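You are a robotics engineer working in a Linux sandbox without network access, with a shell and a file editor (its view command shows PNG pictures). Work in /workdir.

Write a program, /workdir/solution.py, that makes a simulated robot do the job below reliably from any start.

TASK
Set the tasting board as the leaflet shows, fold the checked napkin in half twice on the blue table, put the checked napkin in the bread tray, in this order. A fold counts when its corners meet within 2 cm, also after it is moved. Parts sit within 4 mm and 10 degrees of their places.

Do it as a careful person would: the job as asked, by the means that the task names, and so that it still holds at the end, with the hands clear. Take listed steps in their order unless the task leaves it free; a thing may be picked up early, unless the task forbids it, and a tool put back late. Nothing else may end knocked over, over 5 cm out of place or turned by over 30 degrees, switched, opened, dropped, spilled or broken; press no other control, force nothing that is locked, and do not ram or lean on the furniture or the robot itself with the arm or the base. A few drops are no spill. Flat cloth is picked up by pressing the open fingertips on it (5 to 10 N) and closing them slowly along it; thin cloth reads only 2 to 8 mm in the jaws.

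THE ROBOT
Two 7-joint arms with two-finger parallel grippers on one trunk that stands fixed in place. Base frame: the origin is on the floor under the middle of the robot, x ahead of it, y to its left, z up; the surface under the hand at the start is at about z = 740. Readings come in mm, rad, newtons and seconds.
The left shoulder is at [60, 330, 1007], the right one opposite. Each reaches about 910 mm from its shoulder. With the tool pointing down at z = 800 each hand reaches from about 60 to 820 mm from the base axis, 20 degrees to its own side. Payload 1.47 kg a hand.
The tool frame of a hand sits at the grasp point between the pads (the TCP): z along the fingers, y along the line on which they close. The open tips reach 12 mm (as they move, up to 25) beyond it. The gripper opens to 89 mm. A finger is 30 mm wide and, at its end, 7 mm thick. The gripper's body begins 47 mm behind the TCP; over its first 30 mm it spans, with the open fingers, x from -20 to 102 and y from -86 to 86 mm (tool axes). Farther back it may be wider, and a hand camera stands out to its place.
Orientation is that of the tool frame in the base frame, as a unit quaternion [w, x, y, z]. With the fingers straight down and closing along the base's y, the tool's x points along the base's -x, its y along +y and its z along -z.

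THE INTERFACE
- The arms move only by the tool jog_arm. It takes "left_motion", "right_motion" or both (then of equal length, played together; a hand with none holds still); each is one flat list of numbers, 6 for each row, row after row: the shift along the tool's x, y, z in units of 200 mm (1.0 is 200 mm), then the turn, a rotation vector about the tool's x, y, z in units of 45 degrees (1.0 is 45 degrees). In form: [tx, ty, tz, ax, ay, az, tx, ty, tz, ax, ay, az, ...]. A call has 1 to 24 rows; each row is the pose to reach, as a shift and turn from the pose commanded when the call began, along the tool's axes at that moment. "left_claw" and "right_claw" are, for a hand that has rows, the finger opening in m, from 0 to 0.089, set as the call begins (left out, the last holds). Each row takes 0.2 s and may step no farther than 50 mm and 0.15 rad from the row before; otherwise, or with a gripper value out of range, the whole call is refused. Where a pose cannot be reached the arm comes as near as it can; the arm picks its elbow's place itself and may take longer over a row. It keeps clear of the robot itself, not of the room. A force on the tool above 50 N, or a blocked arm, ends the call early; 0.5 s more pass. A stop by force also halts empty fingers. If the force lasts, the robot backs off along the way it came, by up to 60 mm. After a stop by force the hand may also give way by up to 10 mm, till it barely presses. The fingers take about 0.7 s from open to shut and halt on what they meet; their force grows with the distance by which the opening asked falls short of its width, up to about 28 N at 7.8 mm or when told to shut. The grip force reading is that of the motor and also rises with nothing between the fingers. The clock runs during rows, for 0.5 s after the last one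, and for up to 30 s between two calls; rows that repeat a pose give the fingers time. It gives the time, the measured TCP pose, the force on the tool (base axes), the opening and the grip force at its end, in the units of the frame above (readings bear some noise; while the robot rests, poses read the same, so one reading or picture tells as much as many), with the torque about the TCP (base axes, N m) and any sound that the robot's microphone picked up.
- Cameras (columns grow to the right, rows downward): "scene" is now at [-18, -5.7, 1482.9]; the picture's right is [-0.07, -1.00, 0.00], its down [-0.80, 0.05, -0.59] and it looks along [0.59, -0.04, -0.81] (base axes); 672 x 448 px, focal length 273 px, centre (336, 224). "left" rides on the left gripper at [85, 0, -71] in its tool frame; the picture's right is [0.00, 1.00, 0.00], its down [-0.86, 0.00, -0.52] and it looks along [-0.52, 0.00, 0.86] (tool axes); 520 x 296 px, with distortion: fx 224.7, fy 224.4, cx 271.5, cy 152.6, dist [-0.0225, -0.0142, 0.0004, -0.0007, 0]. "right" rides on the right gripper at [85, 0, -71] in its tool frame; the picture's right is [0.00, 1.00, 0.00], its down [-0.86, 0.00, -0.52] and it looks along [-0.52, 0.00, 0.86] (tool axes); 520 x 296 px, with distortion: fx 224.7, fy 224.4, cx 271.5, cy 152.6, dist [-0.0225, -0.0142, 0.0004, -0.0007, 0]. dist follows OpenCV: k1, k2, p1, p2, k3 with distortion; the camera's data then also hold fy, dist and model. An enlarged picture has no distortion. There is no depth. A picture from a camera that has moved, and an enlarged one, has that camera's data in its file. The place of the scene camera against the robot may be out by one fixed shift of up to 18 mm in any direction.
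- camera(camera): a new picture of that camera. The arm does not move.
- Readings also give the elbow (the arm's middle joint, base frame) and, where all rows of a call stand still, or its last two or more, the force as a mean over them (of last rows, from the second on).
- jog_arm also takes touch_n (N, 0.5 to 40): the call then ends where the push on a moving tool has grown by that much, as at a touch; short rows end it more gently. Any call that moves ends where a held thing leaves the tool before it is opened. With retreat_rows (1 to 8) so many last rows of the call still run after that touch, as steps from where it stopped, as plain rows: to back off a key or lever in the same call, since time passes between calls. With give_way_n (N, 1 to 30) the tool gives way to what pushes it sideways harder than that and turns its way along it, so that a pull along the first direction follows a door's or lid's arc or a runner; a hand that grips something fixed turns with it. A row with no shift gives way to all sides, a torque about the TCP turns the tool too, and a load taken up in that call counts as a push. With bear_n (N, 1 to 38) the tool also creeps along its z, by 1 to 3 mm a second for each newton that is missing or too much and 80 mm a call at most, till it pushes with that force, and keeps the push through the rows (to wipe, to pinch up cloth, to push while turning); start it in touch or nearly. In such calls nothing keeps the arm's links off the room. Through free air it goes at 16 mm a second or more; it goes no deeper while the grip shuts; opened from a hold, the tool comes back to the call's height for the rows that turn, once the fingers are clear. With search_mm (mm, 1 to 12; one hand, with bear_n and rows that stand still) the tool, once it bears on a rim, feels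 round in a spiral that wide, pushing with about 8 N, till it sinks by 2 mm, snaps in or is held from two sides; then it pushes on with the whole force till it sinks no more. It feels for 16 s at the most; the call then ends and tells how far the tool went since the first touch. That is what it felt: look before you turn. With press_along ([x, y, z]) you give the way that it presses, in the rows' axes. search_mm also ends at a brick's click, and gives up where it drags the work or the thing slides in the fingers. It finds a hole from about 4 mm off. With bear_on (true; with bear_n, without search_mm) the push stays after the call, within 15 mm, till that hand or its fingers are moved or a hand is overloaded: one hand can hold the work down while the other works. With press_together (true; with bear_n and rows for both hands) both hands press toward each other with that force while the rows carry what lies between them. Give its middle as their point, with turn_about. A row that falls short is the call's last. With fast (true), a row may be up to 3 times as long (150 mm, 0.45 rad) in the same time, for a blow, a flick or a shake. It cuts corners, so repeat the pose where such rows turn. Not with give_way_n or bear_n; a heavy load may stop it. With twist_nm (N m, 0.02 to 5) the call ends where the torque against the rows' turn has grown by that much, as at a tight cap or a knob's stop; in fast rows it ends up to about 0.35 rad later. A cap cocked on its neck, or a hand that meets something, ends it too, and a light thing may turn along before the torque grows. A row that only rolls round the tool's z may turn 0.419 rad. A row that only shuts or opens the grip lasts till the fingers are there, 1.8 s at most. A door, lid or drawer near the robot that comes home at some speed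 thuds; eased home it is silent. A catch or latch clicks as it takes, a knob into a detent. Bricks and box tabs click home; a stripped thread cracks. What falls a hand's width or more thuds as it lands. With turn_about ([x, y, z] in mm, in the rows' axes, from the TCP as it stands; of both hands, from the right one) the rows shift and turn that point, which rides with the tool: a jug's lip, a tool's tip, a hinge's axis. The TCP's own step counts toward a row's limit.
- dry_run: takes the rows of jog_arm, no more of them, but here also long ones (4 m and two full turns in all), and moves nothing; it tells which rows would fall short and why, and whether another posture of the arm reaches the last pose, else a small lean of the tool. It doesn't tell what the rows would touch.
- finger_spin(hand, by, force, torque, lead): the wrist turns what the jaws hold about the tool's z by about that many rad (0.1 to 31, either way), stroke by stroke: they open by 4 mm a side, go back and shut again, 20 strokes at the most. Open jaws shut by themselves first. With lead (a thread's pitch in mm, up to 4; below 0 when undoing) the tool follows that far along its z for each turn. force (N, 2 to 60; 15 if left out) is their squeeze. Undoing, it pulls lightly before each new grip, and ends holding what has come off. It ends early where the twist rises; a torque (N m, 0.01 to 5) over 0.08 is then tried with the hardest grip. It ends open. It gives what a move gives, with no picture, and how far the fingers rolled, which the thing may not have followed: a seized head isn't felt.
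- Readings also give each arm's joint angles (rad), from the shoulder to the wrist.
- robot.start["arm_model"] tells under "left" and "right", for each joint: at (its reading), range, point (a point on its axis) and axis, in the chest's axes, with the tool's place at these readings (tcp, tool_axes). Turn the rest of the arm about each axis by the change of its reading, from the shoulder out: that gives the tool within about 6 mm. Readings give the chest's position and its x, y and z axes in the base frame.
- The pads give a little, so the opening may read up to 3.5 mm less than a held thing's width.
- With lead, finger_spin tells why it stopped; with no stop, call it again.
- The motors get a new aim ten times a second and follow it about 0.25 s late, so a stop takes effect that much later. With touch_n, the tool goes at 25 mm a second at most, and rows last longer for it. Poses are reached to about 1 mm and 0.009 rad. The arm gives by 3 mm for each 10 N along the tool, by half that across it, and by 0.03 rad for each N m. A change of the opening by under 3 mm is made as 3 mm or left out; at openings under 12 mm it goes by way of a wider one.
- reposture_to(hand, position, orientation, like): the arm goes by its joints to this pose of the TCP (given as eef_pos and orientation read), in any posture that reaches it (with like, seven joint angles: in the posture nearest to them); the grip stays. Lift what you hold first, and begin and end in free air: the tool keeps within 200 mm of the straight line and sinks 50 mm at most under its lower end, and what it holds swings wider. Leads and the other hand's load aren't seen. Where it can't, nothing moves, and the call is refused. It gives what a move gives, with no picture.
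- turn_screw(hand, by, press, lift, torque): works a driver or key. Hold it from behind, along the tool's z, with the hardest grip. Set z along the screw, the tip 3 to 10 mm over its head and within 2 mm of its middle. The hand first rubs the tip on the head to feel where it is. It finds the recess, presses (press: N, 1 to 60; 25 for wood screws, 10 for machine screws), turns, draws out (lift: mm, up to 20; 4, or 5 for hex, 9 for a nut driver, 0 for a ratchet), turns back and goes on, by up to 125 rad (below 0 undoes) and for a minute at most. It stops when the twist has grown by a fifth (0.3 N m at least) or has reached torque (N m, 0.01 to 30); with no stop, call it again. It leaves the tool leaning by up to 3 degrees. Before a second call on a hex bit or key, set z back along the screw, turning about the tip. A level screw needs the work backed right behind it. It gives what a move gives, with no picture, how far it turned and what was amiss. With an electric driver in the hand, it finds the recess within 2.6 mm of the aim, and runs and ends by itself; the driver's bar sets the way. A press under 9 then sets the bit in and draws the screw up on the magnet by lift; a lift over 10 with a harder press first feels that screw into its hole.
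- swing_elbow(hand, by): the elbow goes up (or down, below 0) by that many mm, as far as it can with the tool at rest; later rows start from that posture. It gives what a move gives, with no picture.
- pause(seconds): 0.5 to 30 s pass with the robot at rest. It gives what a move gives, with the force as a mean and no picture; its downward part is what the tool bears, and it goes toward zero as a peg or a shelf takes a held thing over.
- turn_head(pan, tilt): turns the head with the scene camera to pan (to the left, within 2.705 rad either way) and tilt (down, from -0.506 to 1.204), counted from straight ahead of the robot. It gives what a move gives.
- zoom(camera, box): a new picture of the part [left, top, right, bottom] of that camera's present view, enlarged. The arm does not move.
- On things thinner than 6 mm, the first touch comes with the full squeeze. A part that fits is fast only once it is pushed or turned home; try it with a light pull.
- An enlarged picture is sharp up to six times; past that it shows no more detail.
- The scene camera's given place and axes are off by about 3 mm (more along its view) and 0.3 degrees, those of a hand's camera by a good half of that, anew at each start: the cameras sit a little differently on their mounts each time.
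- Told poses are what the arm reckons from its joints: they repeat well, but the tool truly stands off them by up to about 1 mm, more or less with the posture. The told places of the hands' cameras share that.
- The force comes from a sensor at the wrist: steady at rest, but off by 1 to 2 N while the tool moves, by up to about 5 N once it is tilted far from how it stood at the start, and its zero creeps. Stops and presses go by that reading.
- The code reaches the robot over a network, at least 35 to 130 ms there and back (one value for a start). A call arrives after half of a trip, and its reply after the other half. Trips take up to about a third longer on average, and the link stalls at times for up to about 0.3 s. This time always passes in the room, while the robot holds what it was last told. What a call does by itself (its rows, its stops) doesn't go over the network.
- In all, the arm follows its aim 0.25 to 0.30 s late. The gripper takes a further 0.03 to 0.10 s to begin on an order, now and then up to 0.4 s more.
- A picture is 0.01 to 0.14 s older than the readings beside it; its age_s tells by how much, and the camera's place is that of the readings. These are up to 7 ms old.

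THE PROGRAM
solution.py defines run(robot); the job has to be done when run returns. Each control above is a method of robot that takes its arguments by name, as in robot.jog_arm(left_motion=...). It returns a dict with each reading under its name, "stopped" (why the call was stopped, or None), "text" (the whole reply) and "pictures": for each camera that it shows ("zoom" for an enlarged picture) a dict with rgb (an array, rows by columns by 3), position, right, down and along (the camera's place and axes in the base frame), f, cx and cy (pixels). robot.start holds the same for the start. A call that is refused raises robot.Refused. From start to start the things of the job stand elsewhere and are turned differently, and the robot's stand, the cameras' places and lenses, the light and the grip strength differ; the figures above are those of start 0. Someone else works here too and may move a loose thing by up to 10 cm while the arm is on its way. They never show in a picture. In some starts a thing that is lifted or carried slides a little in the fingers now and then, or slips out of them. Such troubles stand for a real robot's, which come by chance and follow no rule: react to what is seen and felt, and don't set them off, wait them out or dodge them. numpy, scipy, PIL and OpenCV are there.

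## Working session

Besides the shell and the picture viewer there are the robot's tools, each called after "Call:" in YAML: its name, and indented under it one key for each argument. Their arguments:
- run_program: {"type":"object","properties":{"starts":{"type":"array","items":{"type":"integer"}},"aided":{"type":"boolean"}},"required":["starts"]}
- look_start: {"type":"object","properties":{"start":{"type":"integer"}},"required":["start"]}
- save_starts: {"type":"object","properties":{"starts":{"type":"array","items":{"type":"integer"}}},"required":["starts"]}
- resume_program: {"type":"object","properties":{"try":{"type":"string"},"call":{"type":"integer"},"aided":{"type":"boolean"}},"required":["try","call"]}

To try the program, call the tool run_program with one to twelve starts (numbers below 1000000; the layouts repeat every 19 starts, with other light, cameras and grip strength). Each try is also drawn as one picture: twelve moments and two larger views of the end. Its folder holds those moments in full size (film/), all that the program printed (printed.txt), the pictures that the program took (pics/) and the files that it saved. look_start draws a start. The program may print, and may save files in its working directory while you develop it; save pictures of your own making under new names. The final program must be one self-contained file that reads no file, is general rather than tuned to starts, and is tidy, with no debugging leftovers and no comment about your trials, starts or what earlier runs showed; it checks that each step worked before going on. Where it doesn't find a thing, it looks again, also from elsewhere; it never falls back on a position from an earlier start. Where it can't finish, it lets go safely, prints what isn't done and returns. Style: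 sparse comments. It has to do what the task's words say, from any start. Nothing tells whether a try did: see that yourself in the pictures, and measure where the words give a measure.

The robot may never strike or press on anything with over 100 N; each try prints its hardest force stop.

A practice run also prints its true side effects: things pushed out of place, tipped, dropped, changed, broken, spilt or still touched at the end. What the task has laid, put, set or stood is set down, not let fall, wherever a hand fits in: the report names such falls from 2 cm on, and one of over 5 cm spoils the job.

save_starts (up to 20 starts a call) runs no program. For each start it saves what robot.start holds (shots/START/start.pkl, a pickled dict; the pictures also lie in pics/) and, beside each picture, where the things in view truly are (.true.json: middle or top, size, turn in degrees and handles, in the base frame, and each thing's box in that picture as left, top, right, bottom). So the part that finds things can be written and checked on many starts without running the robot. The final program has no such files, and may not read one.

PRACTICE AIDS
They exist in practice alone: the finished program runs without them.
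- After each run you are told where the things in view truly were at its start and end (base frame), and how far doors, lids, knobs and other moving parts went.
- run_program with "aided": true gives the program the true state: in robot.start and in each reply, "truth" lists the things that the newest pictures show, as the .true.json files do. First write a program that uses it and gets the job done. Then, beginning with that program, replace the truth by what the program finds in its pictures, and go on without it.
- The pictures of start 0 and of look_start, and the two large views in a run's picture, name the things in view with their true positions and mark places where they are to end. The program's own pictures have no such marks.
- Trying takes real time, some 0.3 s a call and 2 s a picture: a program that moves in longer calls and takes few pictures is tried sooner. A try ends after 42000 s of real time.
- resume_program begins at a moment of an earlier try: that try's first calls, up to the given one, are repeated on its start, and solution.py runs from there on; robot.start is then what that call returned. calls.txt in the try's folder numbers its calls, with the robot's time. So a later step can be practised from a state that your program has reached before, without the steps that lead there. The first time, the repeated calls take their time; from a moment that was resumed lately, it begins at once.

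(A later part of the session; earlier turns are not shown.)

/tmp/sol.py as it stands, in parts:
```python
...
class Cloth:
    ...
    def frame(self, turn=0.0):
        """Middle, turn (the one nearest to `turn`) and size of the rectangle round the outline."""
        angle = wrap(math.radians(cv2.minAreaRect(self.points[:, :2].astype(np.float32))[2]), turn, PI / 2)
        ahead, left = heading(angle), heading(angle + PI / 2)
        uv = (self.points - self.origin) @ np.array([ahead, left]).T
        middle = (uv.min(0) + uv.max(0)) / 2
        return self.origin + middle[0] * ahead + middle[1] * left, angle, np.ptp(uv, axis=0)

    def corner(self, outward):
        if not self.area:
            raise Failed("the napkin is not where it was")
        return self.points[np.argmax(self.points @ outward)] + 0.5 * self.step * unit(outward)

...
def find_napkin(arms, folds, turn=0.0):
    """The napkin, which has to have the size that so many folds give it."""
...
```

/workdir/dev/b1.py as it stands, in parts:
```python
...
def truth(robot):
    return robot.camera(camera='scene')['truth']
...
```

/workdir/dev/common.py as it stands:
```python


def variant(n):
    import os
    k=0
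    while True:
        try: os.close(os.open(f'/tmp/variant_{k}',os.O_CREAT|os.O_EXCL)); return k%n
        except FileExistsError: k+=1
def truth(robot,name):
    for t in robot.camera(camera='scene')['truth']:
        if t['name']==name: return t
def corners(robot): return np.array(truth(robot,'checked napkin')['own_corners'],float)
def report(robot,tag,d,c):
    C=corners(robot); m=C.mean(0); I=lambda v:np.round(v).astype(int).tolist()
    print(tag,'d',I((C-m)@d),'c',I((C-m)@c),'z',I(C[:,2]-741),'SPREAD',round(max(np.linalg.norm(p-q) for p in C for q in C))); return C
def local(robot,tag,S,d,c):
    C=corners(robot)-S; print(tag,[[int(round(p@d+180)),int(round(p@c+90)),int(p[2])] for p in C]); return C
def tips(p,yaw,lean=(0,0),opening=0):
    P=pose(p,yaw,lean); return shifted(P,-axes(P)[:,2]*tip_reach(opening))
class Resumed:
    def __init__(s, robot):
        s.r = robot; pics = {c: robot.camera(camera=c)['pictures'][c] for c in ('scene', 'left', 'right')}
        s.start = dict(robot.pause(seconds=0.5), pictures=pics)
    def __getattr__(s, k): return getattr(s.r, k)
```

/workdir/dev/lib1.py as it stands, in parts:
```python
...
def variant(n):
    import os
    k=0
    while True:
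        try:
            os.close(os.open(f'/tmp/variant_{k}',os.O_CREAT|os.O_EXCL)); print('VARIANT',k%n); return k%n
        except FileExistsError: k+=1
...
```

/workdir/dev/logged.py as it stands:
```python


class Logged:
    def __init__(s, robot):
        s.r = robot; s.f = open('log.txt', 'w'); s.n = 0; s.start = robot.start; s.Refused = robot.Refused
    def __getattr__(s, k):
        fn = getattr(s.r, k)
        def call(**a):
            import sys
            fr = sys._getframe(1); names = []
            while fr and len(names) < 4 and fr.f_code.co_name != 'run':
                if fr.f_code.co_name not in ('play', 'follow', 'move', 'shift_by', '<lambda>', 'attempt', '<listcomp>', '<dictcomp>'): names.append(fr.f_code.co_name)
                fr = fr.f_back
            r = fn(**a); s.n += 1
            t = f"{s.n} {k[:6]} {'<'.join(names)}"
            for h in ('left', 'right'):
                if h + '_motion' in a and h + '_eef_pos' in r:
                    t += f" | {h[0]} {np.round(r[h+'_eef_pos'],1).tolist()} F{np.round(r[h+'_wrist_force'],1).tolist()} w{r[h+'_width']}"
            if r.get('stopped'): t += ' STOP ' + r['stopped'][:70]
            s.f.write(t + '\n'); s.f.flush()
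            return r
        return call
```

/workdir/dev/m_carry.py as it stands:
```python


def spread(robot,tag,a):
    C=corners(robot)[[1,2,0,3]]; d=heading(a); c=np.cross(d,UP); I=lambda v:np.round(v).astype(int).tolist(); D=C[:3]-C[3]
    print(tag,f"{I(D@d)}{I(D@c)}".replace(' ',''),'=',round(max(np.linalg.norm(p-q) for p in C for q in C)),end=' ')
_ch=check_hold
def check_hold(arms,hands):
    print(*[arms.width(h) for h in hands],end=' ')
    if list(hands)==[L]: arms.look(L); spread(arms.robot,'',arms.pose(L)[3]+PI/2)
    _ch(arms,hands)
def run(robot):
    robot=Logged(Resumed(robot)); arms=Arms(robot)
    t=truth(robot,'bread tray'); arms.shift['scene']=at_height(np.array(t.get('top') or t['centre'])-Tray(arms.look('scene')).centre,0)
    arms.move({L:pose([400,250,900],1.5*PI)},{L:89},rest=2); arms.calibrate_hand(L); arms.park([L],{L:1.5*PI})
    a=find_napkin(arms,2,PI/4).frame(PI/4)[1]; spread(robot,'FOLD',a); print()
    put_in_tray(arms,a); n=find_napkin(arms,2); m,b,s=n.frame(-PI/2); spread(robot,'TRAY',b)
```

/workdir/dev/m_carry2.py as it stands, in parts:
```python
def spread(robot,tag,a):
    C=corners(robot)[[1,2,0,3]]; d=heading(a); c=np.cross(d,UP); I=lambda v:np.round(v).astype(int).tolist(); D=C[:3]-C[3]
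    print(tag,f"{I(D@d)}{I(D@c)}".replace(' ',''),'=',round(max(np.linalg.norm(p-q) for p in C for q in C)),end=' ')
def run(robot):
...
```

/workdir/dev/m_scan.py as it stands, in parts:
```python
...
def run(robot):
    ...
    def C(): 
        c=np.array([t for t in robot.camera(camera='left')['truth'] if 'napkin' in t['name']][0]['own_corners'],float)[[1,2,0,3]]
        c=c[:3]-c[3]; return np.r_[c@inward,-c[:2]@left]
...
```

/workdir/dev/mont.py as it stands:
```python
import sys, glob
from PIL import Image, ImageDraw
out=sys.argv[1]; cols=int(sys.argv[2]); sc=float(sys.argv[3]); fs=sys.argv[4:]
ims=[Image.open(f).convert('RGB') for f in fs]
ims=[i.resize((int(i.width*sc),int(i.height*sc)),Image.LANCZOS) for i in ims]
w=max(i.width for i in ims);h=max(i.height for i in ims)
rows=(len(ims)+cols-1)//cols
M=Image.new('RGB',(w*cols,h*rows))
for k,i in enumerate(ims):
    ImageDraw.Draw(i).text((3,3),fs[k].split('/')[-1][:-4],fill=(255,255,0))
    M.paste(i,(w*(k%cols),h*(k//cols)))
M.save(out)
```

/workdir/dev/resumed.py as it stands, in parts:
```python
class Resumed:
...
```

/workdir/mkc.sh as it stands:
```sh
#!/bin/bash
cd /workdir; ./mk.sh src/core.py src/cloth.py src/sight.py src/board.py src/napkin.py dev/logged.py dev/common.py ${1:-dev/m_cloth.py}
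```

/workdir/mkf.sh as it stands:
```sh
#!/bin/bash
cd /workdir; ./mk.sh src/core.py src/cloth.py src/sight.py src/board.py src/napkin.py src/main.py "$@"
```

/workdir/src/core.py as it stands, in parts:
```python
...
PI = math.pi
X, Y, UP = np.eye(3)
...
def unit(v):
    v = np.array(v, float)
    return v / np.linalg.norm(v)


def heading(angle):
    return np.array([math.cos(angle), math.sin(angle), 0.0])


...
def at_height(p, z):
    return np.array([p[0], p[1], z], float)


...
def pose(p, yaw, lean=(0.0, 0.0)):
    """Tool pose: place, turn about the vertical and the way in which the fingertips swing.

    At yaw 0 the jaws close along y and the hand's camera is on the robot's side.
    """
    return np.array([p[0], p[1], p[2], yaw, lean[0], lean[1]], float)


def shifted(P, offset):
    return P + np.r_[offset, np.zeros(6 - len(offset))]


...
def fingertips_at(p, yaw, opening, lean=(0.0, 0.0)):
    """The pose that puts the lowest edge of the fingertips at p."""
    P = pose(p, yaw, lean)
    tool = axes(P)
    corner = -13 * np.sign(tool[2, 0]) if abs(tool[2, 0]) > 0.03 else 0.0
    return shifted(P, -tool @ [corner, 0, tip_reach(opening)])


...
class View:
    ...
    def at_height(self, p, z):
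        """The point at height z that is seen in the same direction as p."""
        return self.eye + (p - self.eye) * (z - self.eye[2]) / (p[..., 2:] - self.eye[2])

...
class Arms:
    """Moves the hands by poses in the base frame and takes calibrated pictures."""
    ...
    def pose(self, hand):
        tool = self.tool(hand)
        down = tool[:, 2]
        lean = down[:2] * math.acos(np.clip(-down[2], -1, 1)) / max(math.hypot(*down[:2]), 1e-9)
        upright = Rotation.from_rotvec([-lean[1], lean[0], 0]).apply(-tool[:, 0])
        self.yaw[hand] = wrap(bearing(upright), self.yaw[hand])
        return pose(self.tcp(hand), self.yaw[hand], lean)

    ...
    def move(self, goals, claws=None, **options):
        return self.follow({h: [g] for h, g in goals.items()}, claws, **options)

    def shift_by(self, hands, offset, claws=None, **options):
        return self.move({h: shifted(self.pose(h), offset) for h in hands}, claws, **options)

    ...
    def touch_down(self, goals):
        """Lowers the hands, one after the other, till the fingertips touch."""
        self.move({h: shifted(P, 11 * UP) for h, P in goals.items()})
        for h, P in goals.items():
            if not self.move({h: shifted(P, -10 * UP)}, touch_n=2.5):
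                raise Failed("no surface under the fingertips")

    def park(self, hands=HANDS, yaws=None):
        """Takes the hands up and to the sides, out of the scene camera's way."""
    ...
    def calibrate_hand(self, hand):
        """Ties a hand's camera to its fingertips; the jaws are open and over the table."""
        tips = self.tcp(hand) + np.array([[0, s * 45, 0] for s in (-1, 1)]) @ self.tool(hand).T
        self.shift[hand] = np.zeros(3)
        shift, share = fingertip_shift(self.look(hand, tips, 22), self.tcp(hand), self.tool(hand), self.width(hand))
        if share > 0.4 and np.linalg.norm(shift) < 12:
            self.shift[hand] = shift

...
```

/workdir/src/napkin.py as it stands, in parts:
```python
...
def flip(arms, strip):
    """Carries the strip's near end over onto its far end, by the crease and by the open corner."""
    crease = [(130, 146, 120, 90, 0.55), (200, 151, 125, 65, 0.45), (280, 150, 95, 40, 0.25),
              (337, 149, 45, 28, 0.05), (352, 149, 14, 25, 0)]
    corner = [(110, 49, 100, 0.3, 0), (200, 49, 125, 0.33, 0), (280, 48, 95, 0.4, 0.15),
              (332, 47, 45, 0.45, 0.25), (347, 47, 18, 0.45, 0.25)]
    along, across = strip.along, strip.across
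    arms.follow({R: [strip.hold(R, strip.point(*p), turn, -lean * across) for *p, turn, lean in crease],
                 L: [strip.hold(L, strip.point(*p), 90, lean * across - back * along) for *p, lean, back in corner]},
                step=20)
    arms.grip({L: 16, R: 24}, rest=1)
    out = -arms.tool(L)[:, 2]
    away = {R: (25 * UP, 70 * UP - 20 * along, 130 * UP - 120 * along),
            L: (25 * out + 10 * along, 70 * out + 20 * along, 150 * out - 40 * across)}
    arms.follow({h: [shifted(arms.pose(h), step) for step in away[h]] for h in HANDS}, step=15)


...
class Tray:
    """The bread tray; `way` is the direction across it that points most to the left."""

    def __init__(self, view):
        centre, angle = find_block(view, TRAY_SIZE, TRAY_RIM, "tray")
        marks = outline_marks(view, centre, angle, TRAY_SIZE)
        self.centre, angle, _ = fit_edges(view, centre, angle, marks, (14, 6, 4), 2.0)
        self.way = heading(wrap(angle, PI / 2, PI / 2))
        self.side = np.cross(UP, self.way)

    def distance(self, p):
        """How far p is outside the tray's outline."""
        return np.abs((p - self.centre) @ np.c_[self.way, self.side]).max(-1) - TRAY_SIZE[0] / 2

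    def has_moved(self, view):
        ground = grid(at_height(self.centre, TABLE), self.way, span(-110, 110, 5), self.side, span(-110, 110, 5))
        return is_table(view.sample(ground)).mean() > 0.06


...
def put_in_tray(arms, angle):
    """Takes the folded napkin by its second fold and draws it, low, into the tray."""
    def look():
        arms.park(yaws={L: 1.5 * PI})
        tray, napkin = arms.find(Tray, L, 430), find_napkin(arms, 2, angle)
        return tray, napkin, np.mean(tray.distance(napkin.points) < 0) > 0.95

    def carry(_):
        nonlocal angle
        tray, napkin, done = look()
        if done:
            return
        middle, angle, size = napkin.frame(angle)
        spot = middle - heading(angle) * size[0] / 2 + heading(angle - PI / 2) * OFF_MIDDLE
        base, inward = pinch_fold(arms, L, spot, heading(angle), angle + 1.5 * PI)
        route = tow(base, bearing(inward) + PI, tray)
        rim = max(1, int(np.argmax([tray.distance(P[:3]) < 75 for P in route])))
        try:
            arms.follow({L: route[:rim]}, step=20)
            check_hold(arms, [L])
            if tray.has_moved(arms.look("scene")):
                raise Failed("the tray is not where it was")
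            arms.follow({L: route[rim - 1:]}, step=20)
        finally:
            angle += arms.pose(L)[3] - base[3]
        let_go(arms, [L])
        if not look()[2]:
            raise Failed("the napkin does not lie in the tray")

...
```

View /workdir/pics/m.png

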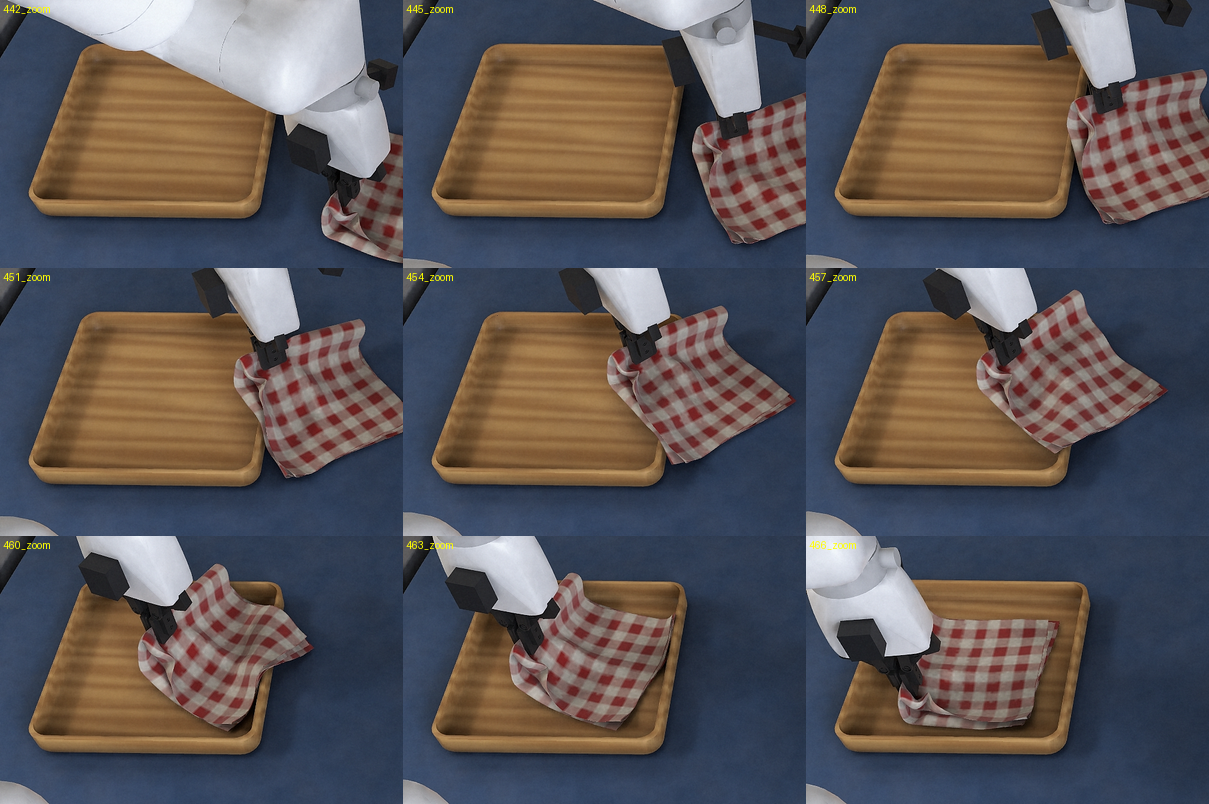

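```bash
cd /workdir && sed -i 's/arms.follow({L: route\[rim - 1:\]}, step=20)/arms.follow({L: route[rim - 1:]}, step=STEP)/' src/napkin.py && cat > dev/m_carry3.py <<'E'


STEP=20
def spread(robot,tag,a):
    C=np.array([t for t in robot.camera(camera='left')['truth']+robot.camera(camera='scene')['truth'] if 'napkin' in t['name']][0]['own_corners'],float)[[1,2,0,3]]; d=heading(a); c=np.cross(d,UP); I=lambda v:np.round(v).astype(int).tolist(); D=C[:3]-C[3]
    print(tag,f"{I(D@d)}{I(D@c)}".replace(' ',''),'=',round(max(np.linalg.norm(p-q) for p in C for q in C)))
    open('corners.txt','a').write(str([tag,a,C.tolist()])+'\n')
def rub(arms,p,way,length,F,yaw):
    P=fingertips_at(p,yaw,0)
    arms.move({L:shifted(P,40*UP)},{L:0}); arms.touch_down({L:P})
    arms.shift_by([L],[0,0,0],rest=3,bear_n=F)
    arms.shift_by([L],length*way,step=3,bear_n=F)
    arms.shift_by([L],40*UP,step=10)
def run(robot):
    robot=Logged(Resumed(robot)); arms=Arms(robot)
    t=truth(robot,'bread tray'); arms.shift['scene']=at_height(np.array(t.get('top') or t['centre'])-Tray(arms.look('scene')).centre,0)
    arms.move({L:pose([400,250,900],1.5*PI)},{L:89},rest=2); arms.calibrate_hand(L); arms.park([L],{L:1.5*PI}); print(arms.shift[L].round(1))
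    a=find_napkin(arms,2,PI/4).frame(PI/4)[1]
    put_in_tray(arms,a); n=find_napkin(arms,2); m,b,s=n.frame(-PI/2)
    along,left=heading(b),heading(b+PI/2); K=at_height(n.corner(along+left),750); yaw=b+PI+PI/4
    for back,side,way,length,F in [(0,0,0,0,0),(45,30,1,15,3),(45,30,-1,15,3),(45,30,1,15,1.5),(45,30,-1,15,1.5),(35,20,1,15,6),(35,20,-1,20,3),(80,40,1,15,3)]:
        if F: rub(arms,at_height(K-back*along-side*left,748),way*along,length,F,b+PI*1.5)
        arms.move({L:pose(at_height(K-30*unit(along+left),860),yaw)},{L:60},rest=2); arms.look(L,K-20*(along+left),50)
        spread(robot,f'{back} {side} {way*length} {F}',b)
E
./mkc.sh dev/m_carry3.py
```

```text
(no output)
```

Call:
resume_program:
  try: "106_start110"
  call: 361
  aided: true

```text
start 110: the program ran to its end; ended at 643 s after 122 calls; force stops 0; side effects: none; picture: runs/109_start110/film.png
truly, at the start (base frame, mm): beer tasting board middle [661.0, -245.0, 751.0], turned -96.0 degrees; tasting glass middle [476.0, -230.0, 784.0], turned 130.0 degrees; wheat beer card middle [370.0, -308.0, 770.0], turned -90.0 degrees; tasting glass middle [459.0, -464.0, 784.0], turned -94.0 degrees; pale beer card middle [370.0, -176.0, 770.0], turned -90.0 degrees; tasting glass middle [503.0, -381.0, 784.0], turned -138.0 degrees; amber beer card middle [370.0, -374.0, 770.0], turned -90.0 degrees; tasting glass middle [366.0, -463.0, 784.0], turned 103.0 degrees; hoppy beer card middle [370.0, -242.0, 770.0], turned -90.0 degrees; checked napkin middle [537.0, 72.0, 741.0], its own corners [[364.0, 270.0, 741.0], [344.0, -92.0, 741.0], [698.0, -112.0, 770.0], [723.0, 243.0, 741.0]], 100% lying open; blue table top [645.0, 70.0, 740.0], turned -90.0 degrees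; bread tray top [574.0, 426.0, 745.0], turned -84.0 degrees; leaflet middle [860.0, -248.0, 873.0], turned -86.0 degrees
truly, at the end (base frame, mm): beer tasting board middle [661.0, -244.0, 751.0], turned -96.0 degrees; tasting glass middle [675.0, -282.0, 793.0], turned 130.0 degrees; wheat beer card middle [632.0, -133.0, 774.0], turned -96.0 degrees; tasting glass middle [682.0, -209.0, 793.0], turned -94.0 degrees; pale beer card middle [625.0, -204.0, 774.0], turned -96.0 degrees; tasting glass middle [668.0, -353.0, 793.0], turned -138.0 degrees; amber beer card middle [618.0, -276.0, 774.0], turned -96.0 degrees; tasting glass middle [686.0, -138.0, 793.0], turned 102.0 degrees; hoppy beer card middle [611.0, -347.0, 774.0], turned -96.0 degrees; checked napkin middle [575.0, 415.0, 748.0], its own corners [[674.0, 332.0, 747.0], [670.0, 344.0, 747.0], [673.0, 352.0, 750.0], [669.0, 339.0, 746.0]], 26% lying open; blue table top [645.0, 70.0, 740.0], turned -90.0 degrees; bread tray top [574.0, 426.0, 745.0], turned -84.0 degrees; bread tray middle [574.0, 426.0, 755.0], turned -84.0 degrees
[-4.2  0.3  4. ]
0 0 0 0 [-6,-14,6][-1,-5,-4] = 20
45 30 15 3 [-6,-13,7][-1,-6,-3] = 20
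45 30 -15 3 [-5,-12,7][-1,-5,-4] = 19
45 30 15 1.5 [-6,-13,7][-1,-6,-3] = 20
45 30 -15 1.5 [-6,-13,7][-1,-5,-4] = 20
35 20 15 6 [-5,-12,7][-1,-5,-3] = 19
35 20 -20 3 [-5,-12,7][-1,-4,-4] = 19
80 40 15 3 [-5,-13,7][-1,-5,-4] = 20
```

```bash
cd /workdir && python3 dev/mont.py pics/m.png 3 0.8 $(ls runs/109_start110/pics/*zoom.png | tail -8 | head -6)
```

```text
(no output)
```

View /workdir/pics/m.png

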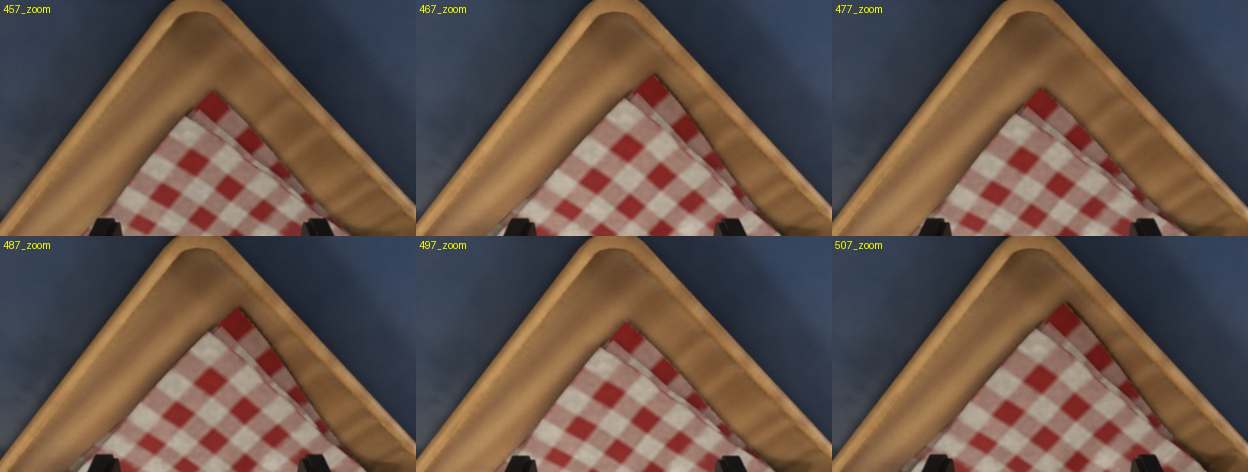

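```bash
cd /workdir; rm -f /tmp/variant_*; python3 - <<'E'
s=open('/workdir/dev/m_carry.py').read()
s=s.replace("    put_in_tray(arms,a);","    global STEP; STEP=(8,4)[variant(2)]; print('STEP',STEP)\n    put_in_tray(arms,a);")
open('/workdir/dev/m_carry4.py','w').write(s)
E
./mkc.sh dev/m_carry4.py
```

```text
(no output)
```

Call:
resume_program:
  try: "106_start110"
  call: 361
  aided: true

```text
start 110: the program ran to its end; ended at 561 s after 54 calls; force stops 0; side effects: none; picture: runs/110_start110/film.png
truly, at the start (base frame, mm): beer tasting board middle [661.0, -245.0, 751.0], turned -96.0 degrees; tasting glass middle [476.0, -230.0, 784.0], turned 130.0 degrees; wheat beer card middle [370.0, -308.0, 770.0], turned -90.0 degrees; tasting glass middle [459.0, -464.0, 784.0], turned -94.0 degrees; pale beer card middle [370.0, -176.0, 770.0], turned -90.0 degrees; tasting glass middle [503.0, -381.0, 784.0], turned -138.0 degrees; amber beer card middle [370.0, -374.0, 770.0], turned -90.0 degrees; tasting glass middle [366.0, -463.0, 784.0], turned 103.0 degrees; hoppy beer card middle [370.0, -242.0, 770.0], turned -90.0 degrees; checked napkin middle [537.0, 72.0, 741.0], its own corners [[364.0, 270.0, 741.0], [344.0, -92.0, 741.0], [698.0, -112.0, 770.0], [723.0, 243.0, 741.0]], 100% lying open; blue table top [645.0, 70.0, 740.0], turned -90.0 degrees; bread tray top [574.0, 426.0, 745.0], turned -84.0 degrees; leaflet middle [860.0, -248.0, 873.0], turned -86.0 degrees
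truly, at the end (base frame, mm): beer tasting board middle [661.0, -244.0, 751.0], turned -96.0 degrees; tasting glass middle [675.0, -282.0, 793.0], turned 130.0 degrees; wheat beer card middle [632.0, -133.0, 774.0], turned -96.0 degrees; tasting glass middle [682.0, -209.0, 793.0], turned -94.0 degrees; pale beer card middle [625.0, -204.0, 774.0], turned -96.0 degrees; tasting glass middle [668.0, -353.0, 793.0], turned -138.0 degrees; amber beer card middle [618.0, -276.0, 774.0], turned -96.0 degrees; tasting glass middle [686.0, -138.0, 793.0], turned 102.0 degrees; hoppy beer card middle [611.0, -347.0, 774.0], turned -96.0 degrees; checked napkin middle [568.0, 429.0, 748.0], its own corners [[669.0, 351.0, 747.0], [665.0, 359.0, 748.0], [667.0, 362.0, 750.0], [664.0, 356.0, 746.0]], 26% lying open; blue table top [645.0, 70.0, 740.0], turned -90.0 degrees; bread tray top [574.0, 426.0, 745.0], turned -84.0 degrees; bread tray middle [574.0, 426.0, 755.0], turned -84.0 degrees
FOLD [5,1,9][-2,-6,-7] = 11 
STEP 8
3.2  [4,0,8][-3,-6,-7] = 11 3.2  [4,-1,8][-4,-6,-8] = 11 TRAY [-3,-6,5][-1,-4,-5] = 12
```

Call:
resume_program:
  try: "106_start110"
  call: 361
  aided: true

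```text
start 110: the program ran to its end; ended at 570 s after 56 calls; force stops 0; side effects: none; picture: runs/111_start110/film.png
truly, at the start (base frame, mm): beer tasting board middle [661.0, -245.0, 751.0], turned -96.0 degrees; tasting glass middle [476.0, -230.0, 784.0], turned 130.0 degrees; wheat beer card middle [370.0, -308.0, 770.0], turned -90.0 degrees; tasting glass middle [459.0, -464.0, 784.0], turned -94.0 degrees; pale beer card middle [370.0, -176.0, 770.0], turned -90.0 degrees; tasting glass middle [503.0, -381.0, 784.0], turned -138.0 degrees; amber beer card middle [370.0, -374.0, 770.0], turned -90.0 degrees; tasting glass middle [366.0, -463.0, 784.0], turned 103.0 degrees; hoppy beer card middle [370.0, -242.0, 770.0], turned -90.0 degrees; checked napkin middle [537.0, 72.0, 741.0], its own corners [[364.0, 270.0, 741.0], [344.0, -92.0, 741.0], [698.0, -112.0, 770.0], [723.0, 243.0, 741.0]], 100% lying open; blue table top [645.0, 70.0, 740.0], turned -90.0 degrees; bread tray top [574.0, 426.0, 745.0], turned -84.0 degrees; leaflet middle [860.0, -248.0, 873.0], turned -86.0 degrees
truly, at the end (base frame, mm): beer tasting board middle [661.0, -244.0, 751.0], turned -96.0 degrees; tasting glass middle [675.0, -282.0, 793.0], turned 130.0 degrees; wheat beer card middle [632.0, -133.0, 774.0], turned -96.0 degrees; tasting glass middle [682.0, -209.0, 793.0], turned -94.0 degrees; pale beer card middle [625.0, -204.0, 774.0], turned -96.0 degrees; tasting glass middle [668.0, -353.0, 793.0], turned -138.0 degrees; amber beer card middle [618.0, -276.0, 774.0], turned -96.0 degrees; tasting glass middle [686.0, -138.0, 793.0], turned 102.0 degrees; hoppy beer card middle [611.0, -347.0, 774.0], turned -96.0 degrees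; checked napkin middle [573.0, 427.0, 749.0], its own corners [[676.0, 347.0, 747.0], [669.0, 358.0, 748.0], [671.0, 363.0, 750.0], [670.0, 353.0, 746.0]], 26% lying open; blue table top [645.0, 70.0, 740.0], turned -90.0 degrees; bread tray top [574.0, 426.0, 745.0], turned -84.0 degrees; bread tray middle [574.0, 426.0, 755.0], turned -84.0 degrees
FOLD [5,1,9][-2,-6,-7] = 11 
STEP 4
10.0  [4,1,8][-2,-6,-7] = 11 2.8  [5,0,8][-2,-4,-8] = 11 TRAY [-5,-10,7][1,-2,-5] = 17
```

```bash
cd /workdir
sed -i 's/step=STEP/step=8/; s/(337, 149, 45, 28, 0.05), (352, 149, 14, 25, 0)/(339, 149, 45, 28, 0.05), (354, 149, 14, 25, 0)/; s/(332, 47, 45, 0.45, 0.25), (347, 47, 18, 0.45, 0.25)/(335, 47, 45, 0.45, 0.25), (351, 47, 18, 0.45, 0.25)/' src/napkin.py
python3 - <<'E'
s=open('/workdir/dev/m_cloth.py').read()
open('/workdir/dev/m_all.py','w').write(s.split('_ch=')[0]+'''_pt=put_in_tray
def put_in_tray(arms,a):
    spread(arms.robot,'FOLD',a); _pt(arms,a); spread(arms.robot,'TRAY',find_napkin(arms,2).frame(-PI/2)[1])
_run=run
def run(robot): _run(Logged(robot))
''')
E
./mkf.sh dev/logged.py dev/common.py dev/m_all.py; grep -n "354\|351" solution.py
```

```text
1420:              (339, 149, 45, 28, 0.05), (354, 149, 14, 25, 0)]
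1422:              (335, 47, 45, 0.45, 0.25), (351, 47, 18, 0.45, 0.25)]
```

Call:
run_program:
  starts: [112,113,114,115,116,117,118,119]
  aided: true

```text
start 112: the program ran to its end; ended at 258 s after 191 calls; force stops 0; side effects: none; picture: runs/112_start112/film.png
truly, at the start (base frame, mm): beer tasting board middle [696.0, -337.0, 751.0], turned 71.0 degrees; tasting glass middle [493.0, -179.0, 784.0], turned -18.0 degrees; wheat beer card middle [420.0, -358.0, 770.0], turned -90.0 degrees; tasting glass middle [534.0, -323.0, 784.0], turned -154.0 degrees; pale beer card middle [420.0, -225.0, 770.0], turned -90.0 degrees; tasting glass middle [474.0, -523.0, 784.0], turned 129.0 degrees; amber beer card middle [420.0, -424.0, 770.0], turned -90.0 degrees; tasting glass middle [352.0, -210.0, 784.0], turned -144.0 degrees; hoppy beer card middle [420.0, -292.0, 770.0], turned -90.0 degrees; checked napkin middle [563.0, 62.0, 740.0], its own corners [[379.0, 250.0, 741.0], [378.0, -112.0, 741.0], [738.0, -120.0, 741.0], [739.0, 243.0, 741.0]], 100% lying open; blue table top [695.0, 20.0, 740.0], turned -90.0 degrees; bread tray top [591.0, 406.0, 745.0], turned -87.0 degrees
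truly, at the end (base frame, mm): beer tasting board middle [696.0, -336.0, 751.0], turned 71.0 degrees; tasting glass middle [716.0, -228.0, 793.0], turned -17.0 degrees; wheat beer card middle [420.0, -358.0, 770.0], turned -90.0 degrees; tasting glass middle [669.0, -365.0, 793.0], turned -154.0 degrees; pale beer card middle [420.0, -225.0, 770.0], turned -90.0 degrees; tasting glass middle [645.0, -433.0, 793.0], turned 129.0 degrees; amber beer card middle [420.0, -424.0, 770.0], turned -90.0 degrees; tasting glass middle [693.0, -296.0, 793.0], turned -144.0 degrees; hoppy beer card middle [420.0, -292.0, 770.0], turned -90.0 degrees; checked napkin middle [563.0, 62.0, 740.0], its own corners [[379.0, 250.0, 741.0], [378.0, -112.0, 741.0], [738.0, -120.0, 741.0], [739.0, 243.0, 741.0]], 100% lying open; blue table top [695.0, 20.0, 740.0], turned -90.0 degrees; bread tray top [591.0, 406.0, 745.0], turned -87.0 degrees; bread tray middle [591.0, 406.0, 755.0], turned -87.0 degrees
the glass does not stand in its well; trying again
the glass is not in the hand; trying again
the glass is not in the hand; trying again
Stopped: the glass is not in the hand. Not done: set the tasting board, fold the napkin, put the napkin in the tray.

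start 113: the program ran to its end; ended at 515 s after 374 calls; force stops 0; side effects: none; picture: runs/112_start113/film.png
truly, at the start (base frame, mm): beer tasting board middle [626.0, -311.0, 751.0], turned -85.0 degrees; tasting glass middle [494.0, -225.0, 784.0], turned 0.0 degrees; wheat beer card middle [370.0, -358.0, 770.0], turned -90.0 degrees; tasting glass middle [292.0, -270.0, 784.0], turned 32.0 degrees; pale beer card middle [370.0, -226.0, 770.0], turned -90.0 degrees; tasting glass middle [502.0, -345.0, 784.0], turned 157.0 degrees; amber beer card middle [370.0, -424.0, 770.0], turned -90.0 degrees; tasting glass middle [429.0, -526.0, 784.0], turned 22.0 degrees; hoppy beer card middle [370.0, -292.0, 770.0], turned -90.0 degrees; checked napkin middle [563.0, 48.0, 741.0], its own corners [[376.0, 233.0, 741.0], [381.0, -130.0, 741.0], [733.0, -128.0, 760.0], [735.0, 231.0, 741.0]], 100% lying open; blue table top [645.0, 20.0, 740.0], turned -90.0 degrees; bread tray top [642.0, 448.0, 745.0], turned -93.0 degrees
truly, at the end (base frame, mm): beer tasting board middle [628.0, -311.0, 751.0], turned -85.0 degrees; tasting glass middle [636.0, -201.0, 793.0], turned 1.0 degrees; wheat beer card middle [579.0, -206.0, 774.0], turned -85.0 degrees; tasting glass middle [641.0, -272.0, 793.0], turned 32.0 degrees; pale beer card middle [585.0, -277.0, 774.0], turned -85.0 degrees; tasting glass middle [648.0, -345.0, 793.0], turned 157.0 degrees; amber beer card middle [591.0, -350.0, 774.0], turned -85.0 degrees; tasting glass middle [652.0, -416.0, 793.0], turned 22.0 degrees; hoppy beer card middle [597.0, -421.0, 774.0], turned -85.0 degrees; checked napkin middle [640.0, 454.0, 750.0], its own corners [[732.0, 368.0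, 747.0], [720.0, 368.0, 748.0], [725.0, 372.0, 751.0], [728.0, 379.0, 746.0]], 25% lying open; blue table top [645.0, 20.0, 740.0], turned -90.0 degrees; bread tray top [642.0, 448.0, 745.0], turned -93.0 degrees; domed lid middle [530.0, 885.0, 748.0], turned -90.0 degrees
FOLD [13,10,12][7,-2,-4] = 15 TRAY [11,7,11][8,3,-4] = 14

start 114: the program ran to its end; ended at 231 s after 193 calls; force stops 0; side effects: none; picture: runs/112_start114/film.png
truly, at the start (base frame, mm): beer tasting board middle [652.0, -414.0, 751.0], turned -76.0 degrees; tasting glass middle [509.0, -237.0, 784.0], turned 14.0 degrees; wheat beer card middle [370.0, -408.0, 770.0], turned -90.0 degrees; tasting glass middle [485.0, -345.0, 784.0], turned -122.0 degrees; pale beer card middle [370.0, -275.0, 770.0], turned -90.0 degrees; tasting glass middle [328.0, -417.0, 784.0], turned -3.0 degrees; amber beer card middle [370.0, -474.0, 770.0], turned -90.0 degrees; tasting glass middle [508.0, -478.0, 784.0], turned 24.0 degrees; hoppy beer card middle [370.0, -342.0, 770.0], turned -90.0 degrees; checked napkin middle [516.0, 5.0, 740.0], its own corners [[325.0, 186.0, 741.0], [338.0, -176.0, 741.0], [698.0, -170.0, 741.0], [685.0, 193.0, 741.0]], 100% lying open; blue table top [645.0, -30.0, 740.0], turned -90.0 degrees; bread tray top [602.0, 366.0, 745.0], turned -98.0 degrees
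truly, at the end (base frame, mm): beer tasting board middle [652.0, -414.0, 751.0], turned -76.0 degrees; tasting glass middle [643.0, -306.0, 793.0], turned 14.0 degrees; wheat beer card middle [367.0, -408.0, 770.0], turned -90.0 degrees; tasting glass middle [660.0, -376.0, 793.0], turned -122.0 degrees; pale beer card middle [370.0, -275.0, 770.0], turned -90.0 degrees; tasting glass middle [406.0, -420.0, 788.0], turned -171.0 degrees; amber beer card middle [370.0, -474.0, 770.0], turned -90.0 degrees; tasting glass middle [677.0, -445.0, 793.0], turned 24.0 degrees; hoppy beer card middle [370.0, -342.0, 770.0], turned -90.0 degrees; checked napkin middle [516.0, 5.0, 740.0], its own corners [[325.0, 186.0, 741.0], [338.0, -176.0, 741.0], [698.0, -170.0, 741.0], [685.0, 193.0, 741.0]], 100% lying open; blue table top [645.0, -30.0, 740.0], turned -90.0 degrees; bread tray top [602.0, 366.0, 745.0], turned -98.0 degrees; domed lid middle [530.0, 835.0, 748.0], turned -90.0 degrees
an arm was stopped: stopped in row 13 (right hand): the held thing left the tool; the commanded pose is now the measured one; trying again
a glass or card is not in sight; trying again
a glass or card is not in sight; trying again
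Stopped: a glass or card is not in sight. Not done: set the tasting board, fold the napkin, put the napkin in the tray.

start 115: the program ran to its end; ended at 495 s after 375 calls; force stops 0; side effects: none; picture: runs/112_start115/film.png
truly, at the start (base frame, mm): beer tasting board middle [581.0, -243.0, 751.0], turned -89.0 degrees; tasting glass middle [434.0, -136.0, 784.0], turned -58.0 degrees; wheat beer card middle [270.0, -308.0, 770.0], turned -90.0 degrees; tasting glass middle [343.0, -161.0, 784.0], turned 49.0 degrees; pale beer card middle [270.0, -176.0, 770.0], turned -90.0 degrees; tasting glass middle [436.0, -263.0, 784.0], turned 97.0 degrees; amber beer card middle [270.0, -374.0, 770.0], turned -90.0 degrees; tasting glass middle [471.0, -399.0, 784.0], turned -46.0 degrees; hoppy beer card middle [270.0, -242.0, 770.0], turned -90.0 degrees; checked napkin middle [396.0, 107.0, 740.0], its own corners [[216.0, 299.0, 741.0], [207.0, -63.0, 741.0], [567.0, -79.0, 741.0], [576.0, 284.0, 741.0]], 100% lying open; blue table top [545.0, 70.0, 740.0], turned -90.0 degrees; bread tray top [434.0, 472.0, 745.0], turned -92.0 degrees; leaflet middle [784.0, -199.0, 873.0], turned -92.0 degrees
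truly, at the end (base frame, mm): beer tasting board middle [583.0, -243.0, 751.0], turned -89.0 degrees; tasting glass middle [598.0, -134.0, 793.0], turned -57.0 degrees; wheat beer card middle [541.0, -135.0, 774.0], turned -89.0 degrees; tasting glass middle [599.0, -205.0, 793.0], turned 48.0 degrees; pale beer card middle [543.0, -207.0, 774.0], turned -89.0 degrees; tasting glass middle [601.0, -278.0, 793.0], turned 97.0 degrees; amber beer card middle [545.0, -280.0, 774.0], turned -89.0 degrees; tasting glass middle [603.0, -350.0, 793.0], turned -46.0 degrees; hoppy beer card middle [546.0, -352.0, 774.0], turned -89.0 degrees; checked napkin middle [426.0, 472.0, 748.0], its own corners [[517.0, 385.0, 747.0], [511.0, 388.0, 748.0], [514.0, 393.0, 750.0], [512.0, 389.0, 746.0]], 26% lying open; blue table top [545.0, 70.0, 740.0], turned -90.0 degrees; bread tray top [434.0, 472.0, 745.0], turned -92.0 degrees; bread tray middle [434.0, 472.0, 755.0], turned -92.0 degrees
FOLD [10,7,11][-2,-7,-7] = 13 TRAY [1,-4,4][1,-2,-5] = 9

start 116: the program ran to its end; ended at 519 s after 385 calls; force stops 0; side effects: none; picture: runs/112_start116/film.png
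truly, at the start (base frame, mm): beer tasting board middle [658.0, -468.0, 751.0], turned -83.0 degrees; tasting glass middle [503.0, -350.0, 784.0], turned -160.0 degrees; wheat beer card middle [370.0, -458.0, 770.0], turned -90.0 degrees; tasting glass middle [437.0, -478.0, 784.0], turned 7.0 degrees; pale beer card middle [370.0, -326.0, 770.0], turned -90.0 degrees; tasting glass middle [297.0, -544.0, 784.0], turned 68.0 degrees; amber beer card middle [370.0, -524.0, 770.0], turned -90.0 degrees; tasting glass middle [490.0, -584.0, 784.0], turned -143.0 degrees; hoppy beer card middle [370.0, -392.0, 770.0], turned -90.0 degrees; checked napkin middle [557.0, -44.0, 740.0], its own corners [[376.0, 147.0, 741.0], [369.0, -215.0, 741.0], [729.0, -229.0, 741.0], [735.0, 134.0, 742.0]], 100% lying open; blue table top [645.0, -80.0, 740.0], turned -90.0 degrees; bread tray top [636.0, 301.0, 745.0], turned -116.0 degrees
truly, at the end (base frame, mm): beer tasting board middle [661.0, -467.0, 751.0], turned -83.0 degrees; tasting glass middle [667.0, -358.0, 793.0], turned -160.0 degrees; wheat beer card middle [607.0, -365.0, 774.0], turned -83.0 degrees; tasting glass middle [674.0, -430.0, 793.0], turned 7.0 degrees; pale beer card middle [618.0, -436.0, 774.0], turned -84.0 degrees; tasting glass middle [683.0, -500.0, 793.0], turned 68.0 degrees; amber beer card middle [626.0, -507.0, 774.0], turned -84.0 degrees; tasting glass middle [691.0, -572.0, 793.0], turned -143.0 degrees; hoppy beer card middle [634.0, -579.0, 774.0], turned -84.0 degrees; checked napkin middle [634.0, 304.0, 748.0], its own corners [[677.0, 185.0, 747.0], [675.0, 189.0, 748.0], [680.0, 194.0, 751.0], [681.0, 195.0, 746.0]], 26% lying open; blue table top [645.0, -80.0, 740.0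], turned -90.0 degrees; bread tray top [636.0, 301.0, 745.0], turned -116.0 degrees; domed lid middle [530.0, 785.0, 748.0], turned -90.0 degrees; strawberry tiramisu cup middle [530.0, 875.0, 770.0], turned -50.0 degrees
FOLD [11,8,12][0,-5,-4] = 13 TRAY [8,1,11][3,0,-1] = 11

start 117: the program ran to its end; ended at 548 s after 378 calls; force stops 0; side effects: none; picture: runs/112_start117/film.png
truly, at the start (base frame, mm): beer tasting board middle [560.0, -363.0, 751.0], turned 84.0 degrees; tasting glass middle [421.0, -231.0, 784.0], turned -117.0 degrees; wheat beer card middle [320.0, -408.0, 770.0], turned -90.0 degrees; tasting glass middle [411.0, -433.0, 784.0], turned 49.0 degrees; pale beer card middle [320.0, -276.0, 770.0], turned -90.0 degrees; tasting glass middle [495.0, -581.0, 784.0], turned -148.0 degrees; amber beer card middle [320.0, -474.0, 770.0], turned -90.0 degrees; tasting glass middle [243.0, -188.0, 784.0], turned 128.0 degrees; hoppy beer card middle [320.0, -342.0, 770.0], turned -90.0 degrees; checked napkin middle [515.0, -3.0, 740.0], its own corners [[330.0, 184.0, 741.0], [331.0, -179.0, 741.0], [691.0, -184.0, 741.0], [690.0, 179.0, 741.0]], 100% lying open; blue table top [595.0, -30.0, 740.0], turned -90.0 degrees; bread tray top [434.0, 385.0, 745.0], turned -77.0 degrees
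truly, at the end (base frame, mm): beer tasting board middle [559.0, -362.0, 751.0], turned 84.0 degrees; tasting glass middle [554.0, -253.0, 793.0], turned -118.0 degrees; wheat beer card middle [589.0, -474.0, 774.0], turned 84.0 degrees; tasting glass middle [539.0, -396.0, 793.0], turned 50.0 degrees; pale beer card middle [596.0, -402.0, 774.0], turned 84.0 degrees; tasting glass middle [531.0, -468.0, 793.0], turned -147.0 degrees; amber beer card middle [604.0, -330.0, 774.0], turned 84.0 degrees; tasting glass middle [546.0, -324.0, 793.0], turned 127.0 degrees; hoppy beer card middle [611.0, -259.0, 774.0], turned 84.0 degrees; checked napkin middle [421.0, 379.0, 748.0], its own corners [[528.0, 311.0, 747.0], [527.0, 314.0, 748.0], [530.0, 326.0, 750.0], [522.0, 324.0, 746.0]], 27% lying open; blue table top [595.0, -30.0, 740.0], turned -90.0 degrees; bread tray top [434.0, 385.0, 745.0], turned -77.0 degrees; bread tray middle [434.0, 385.0, 755.0], turned -77.0 degrees; domed lid middle [480.0, 835.0, 748.0], turned -90.0 degrees; strawberry tiramisu cup middle [480.0, 925.0, 770.0], turned -50.0 degrees; domed lid middle [570.0, 835.0, 748.0], turned -90.0 degrees
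FOLD [10,8,12][-1,-6,-3] = 13 TRAY [11,0,14][-2,-8,-2] = 15

start 118: the program ran to its end; ended at 547 s after 437 calls; force stops 0; side effects: none; picture: runs/112_start118/film.png
truly, at the start (base frame, mm): beer tasting board middle [598.0, -326.0, 751.0], turned -107.0 degrees; tasting glass middle [364.0, -201.0, 784.0], turned -99.0 degrees; wheat beer card middle [320.0, -358.0, 770.0], turned -90.0 degrees; tasting glass middle [454.0, -187.0, 784.0], turned -111.0 degrees; pale beer card middle [320.0, -226.0, 770.0], turned -90.0 degrees; tasting glass middle [405.0, -360.0, 784.0], turned 149.0 degrees; amber beer card middle [320.0, -424.0, 770.0], turned -90.0 degrees; tasting glass middle [523.0, -531.0, 784.0], turned 93.0 degrees; hoppy beer card middle [320.0, -292.0, 770.0], turned -90.0 degrees; checked napkin middle [475.0, 45.0, 740.0], its own corners [[291.0, 234.0, 741.0], [290.0, -129.0, 741.0], [650.0, -138.0, 741.0], [651.0, 226.0, 741.0]], 100% lying open; blue table top [595.0, 20.0, 740.0], turned -90.0 degrees; bread tray top [501.0, 438.0, 745.0], turned -75.0 degrees
truly, at the end (base frame, mm): beer tasting board middle [600.0, -326.0, 751.0], turned -107.0 degrees; tasting glass middle [628.0, -296.0, 793.0], turned -79.0 degrees; wheat beer card middle [593.0, -211.0, 774.0], turned -107.0 degrees; tasting glass middle [648.0, -227.0, 793.0], turned -111.0 degrees; pale beer card middle [572.0, -281.0, 774.0], turned -107.0 degrees; tasting glass middle [607.0, -366.0, 793.0], turned 149.0 degrees; amber beer card middle [552.0, -349.0, 774.0], turned -107.0 degrees; tasting glass middle [584.0, -434.0, 793.0], turned 93.0 degrees; hoppy beer card middle [530.0, -418.0, 774.0], turned -107.0 degrees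; checked napkin middle [501.0, 436.0, 748.0], its own corners [[614.0, 373.0, 747.0], [606.0, 371.0, 748.0], [609.0, 385.0, 752.0], [605.0, 385.0, 746.0]], 26% lying open; blue table top [595.0, 20.0, 740.0], turned -90.0 degrees; bread tray top [501.0, 438.0, 745.0], turned -75.0 degrees; bread tray middle [501.0, 438.0, 755.0], turned -75.0 degrees; domed lid middle [480.0, 885.0, 748.0], turned -90.0 degrees
FOLD [12,8,11][4,-3,-6] = 13 TRAY [14,1,14][3,-4,-5] = 15

start 119: the program ran to its end; ended at 570 s after 421 calls; force stops 1, the hardest at 50 N; side effects: none; picture: runs/112_start119/film.png
truly, at the start (base frame, mm): beer tasting board middle [687.0, -382.0, 751.0], turned -92.0 degrees; tasting glass middle [538.0, -322.0, 784.0], turned -2.0 degrees; wheat beer card middle [370.0, -408.0, 770.0], turned -90.0 degrees; tasting glass middle [393.0, -593.0, 784.0], turned -136.0 degrees; pale beer card middle [370.0, -276.0, 770.0], turned -90.0 degrees; tasting glass middle [430.0, -224.0, 784.0], turned 31.0 degrees; amber beer card middle [370.0, -474.0, 770.0], turned -90.0 degrees; tasting glass middle [450.0, -400.0, 784.0], turned -139.0 degrees; hoppy beer card middle [370.0, -342.0, 770.0], turned -90.0 degrees; checked napkin middle [525.0, -5.0, 740.0], its own corners [[341.0, 184.0, 741.0], [339.0, -179.0, 741.0], [700.0, -188.0, 741.0], [701.0, 176.0, 741.0]], 100% lying open; blue table top [645.0, -30.0, 740.0], turned -90.0 degrees; bread tray top [602.0, 342.0, 745.0], turned -102.0 degrees; bread tray middle [602.0, 342.0, 755.0], turned -102.0 degrees
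truly, at the end (base frame, mm): beer tasting board middle [690.0, -382.0, 751.0], turned -92.0 degrees; tasting glass middle [708.0, -346.0, 793.0], turned -2.0 degrees; wheat beer card middle [654.0, -272.0, 774.0], turned -92.0 degrees; tasting glass middle [703.0, -489.0, 793.0], turned -137.0 degrees; pale beer card middle [651.0, -344.0, 774.0], turned -92.0 degrees; tasting glass middle [710.0, -273.0, 793.0], turned 43.0 degrees; amber beer card middle [649.0, -416.0, 774.0], turned -92.0 degrees; tasting glass middle [705.0, -417.0, 793.0], turned -139.0 degrees; hoppy beer card middle [647.0, -488.0, 774.0], turned -92.0 degrees; checked napkin middle [603.0, 351.0, 748.0], its own corners [[680.0, 251.0, 747.0], [682.0, 255.0, 748.0], [688.0, 265.0, 752.0], [681.0, 265.0, 746.0]], 26% lying open; blue table top [645.0, -30.0, 740.0], turned -90.0 degrees; bread tray top [602.0, 342.0, 745.0], turned -102.0 degrees; domed lid middle [530.0, 835.0, 748.0], turned -90.0 degrees
the fallen card is out of reach; trying again
an arm was stopped: stopped in row 1 (right hand): the force on the tool passed its limit at 50 N (the readings are from after the stop); the commanded pose is now the measured one; trying again
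FOLD [9,6,12][-4,-10,-3] = 13 TRAY [10,0,14][-2,-7,0] = 17
```

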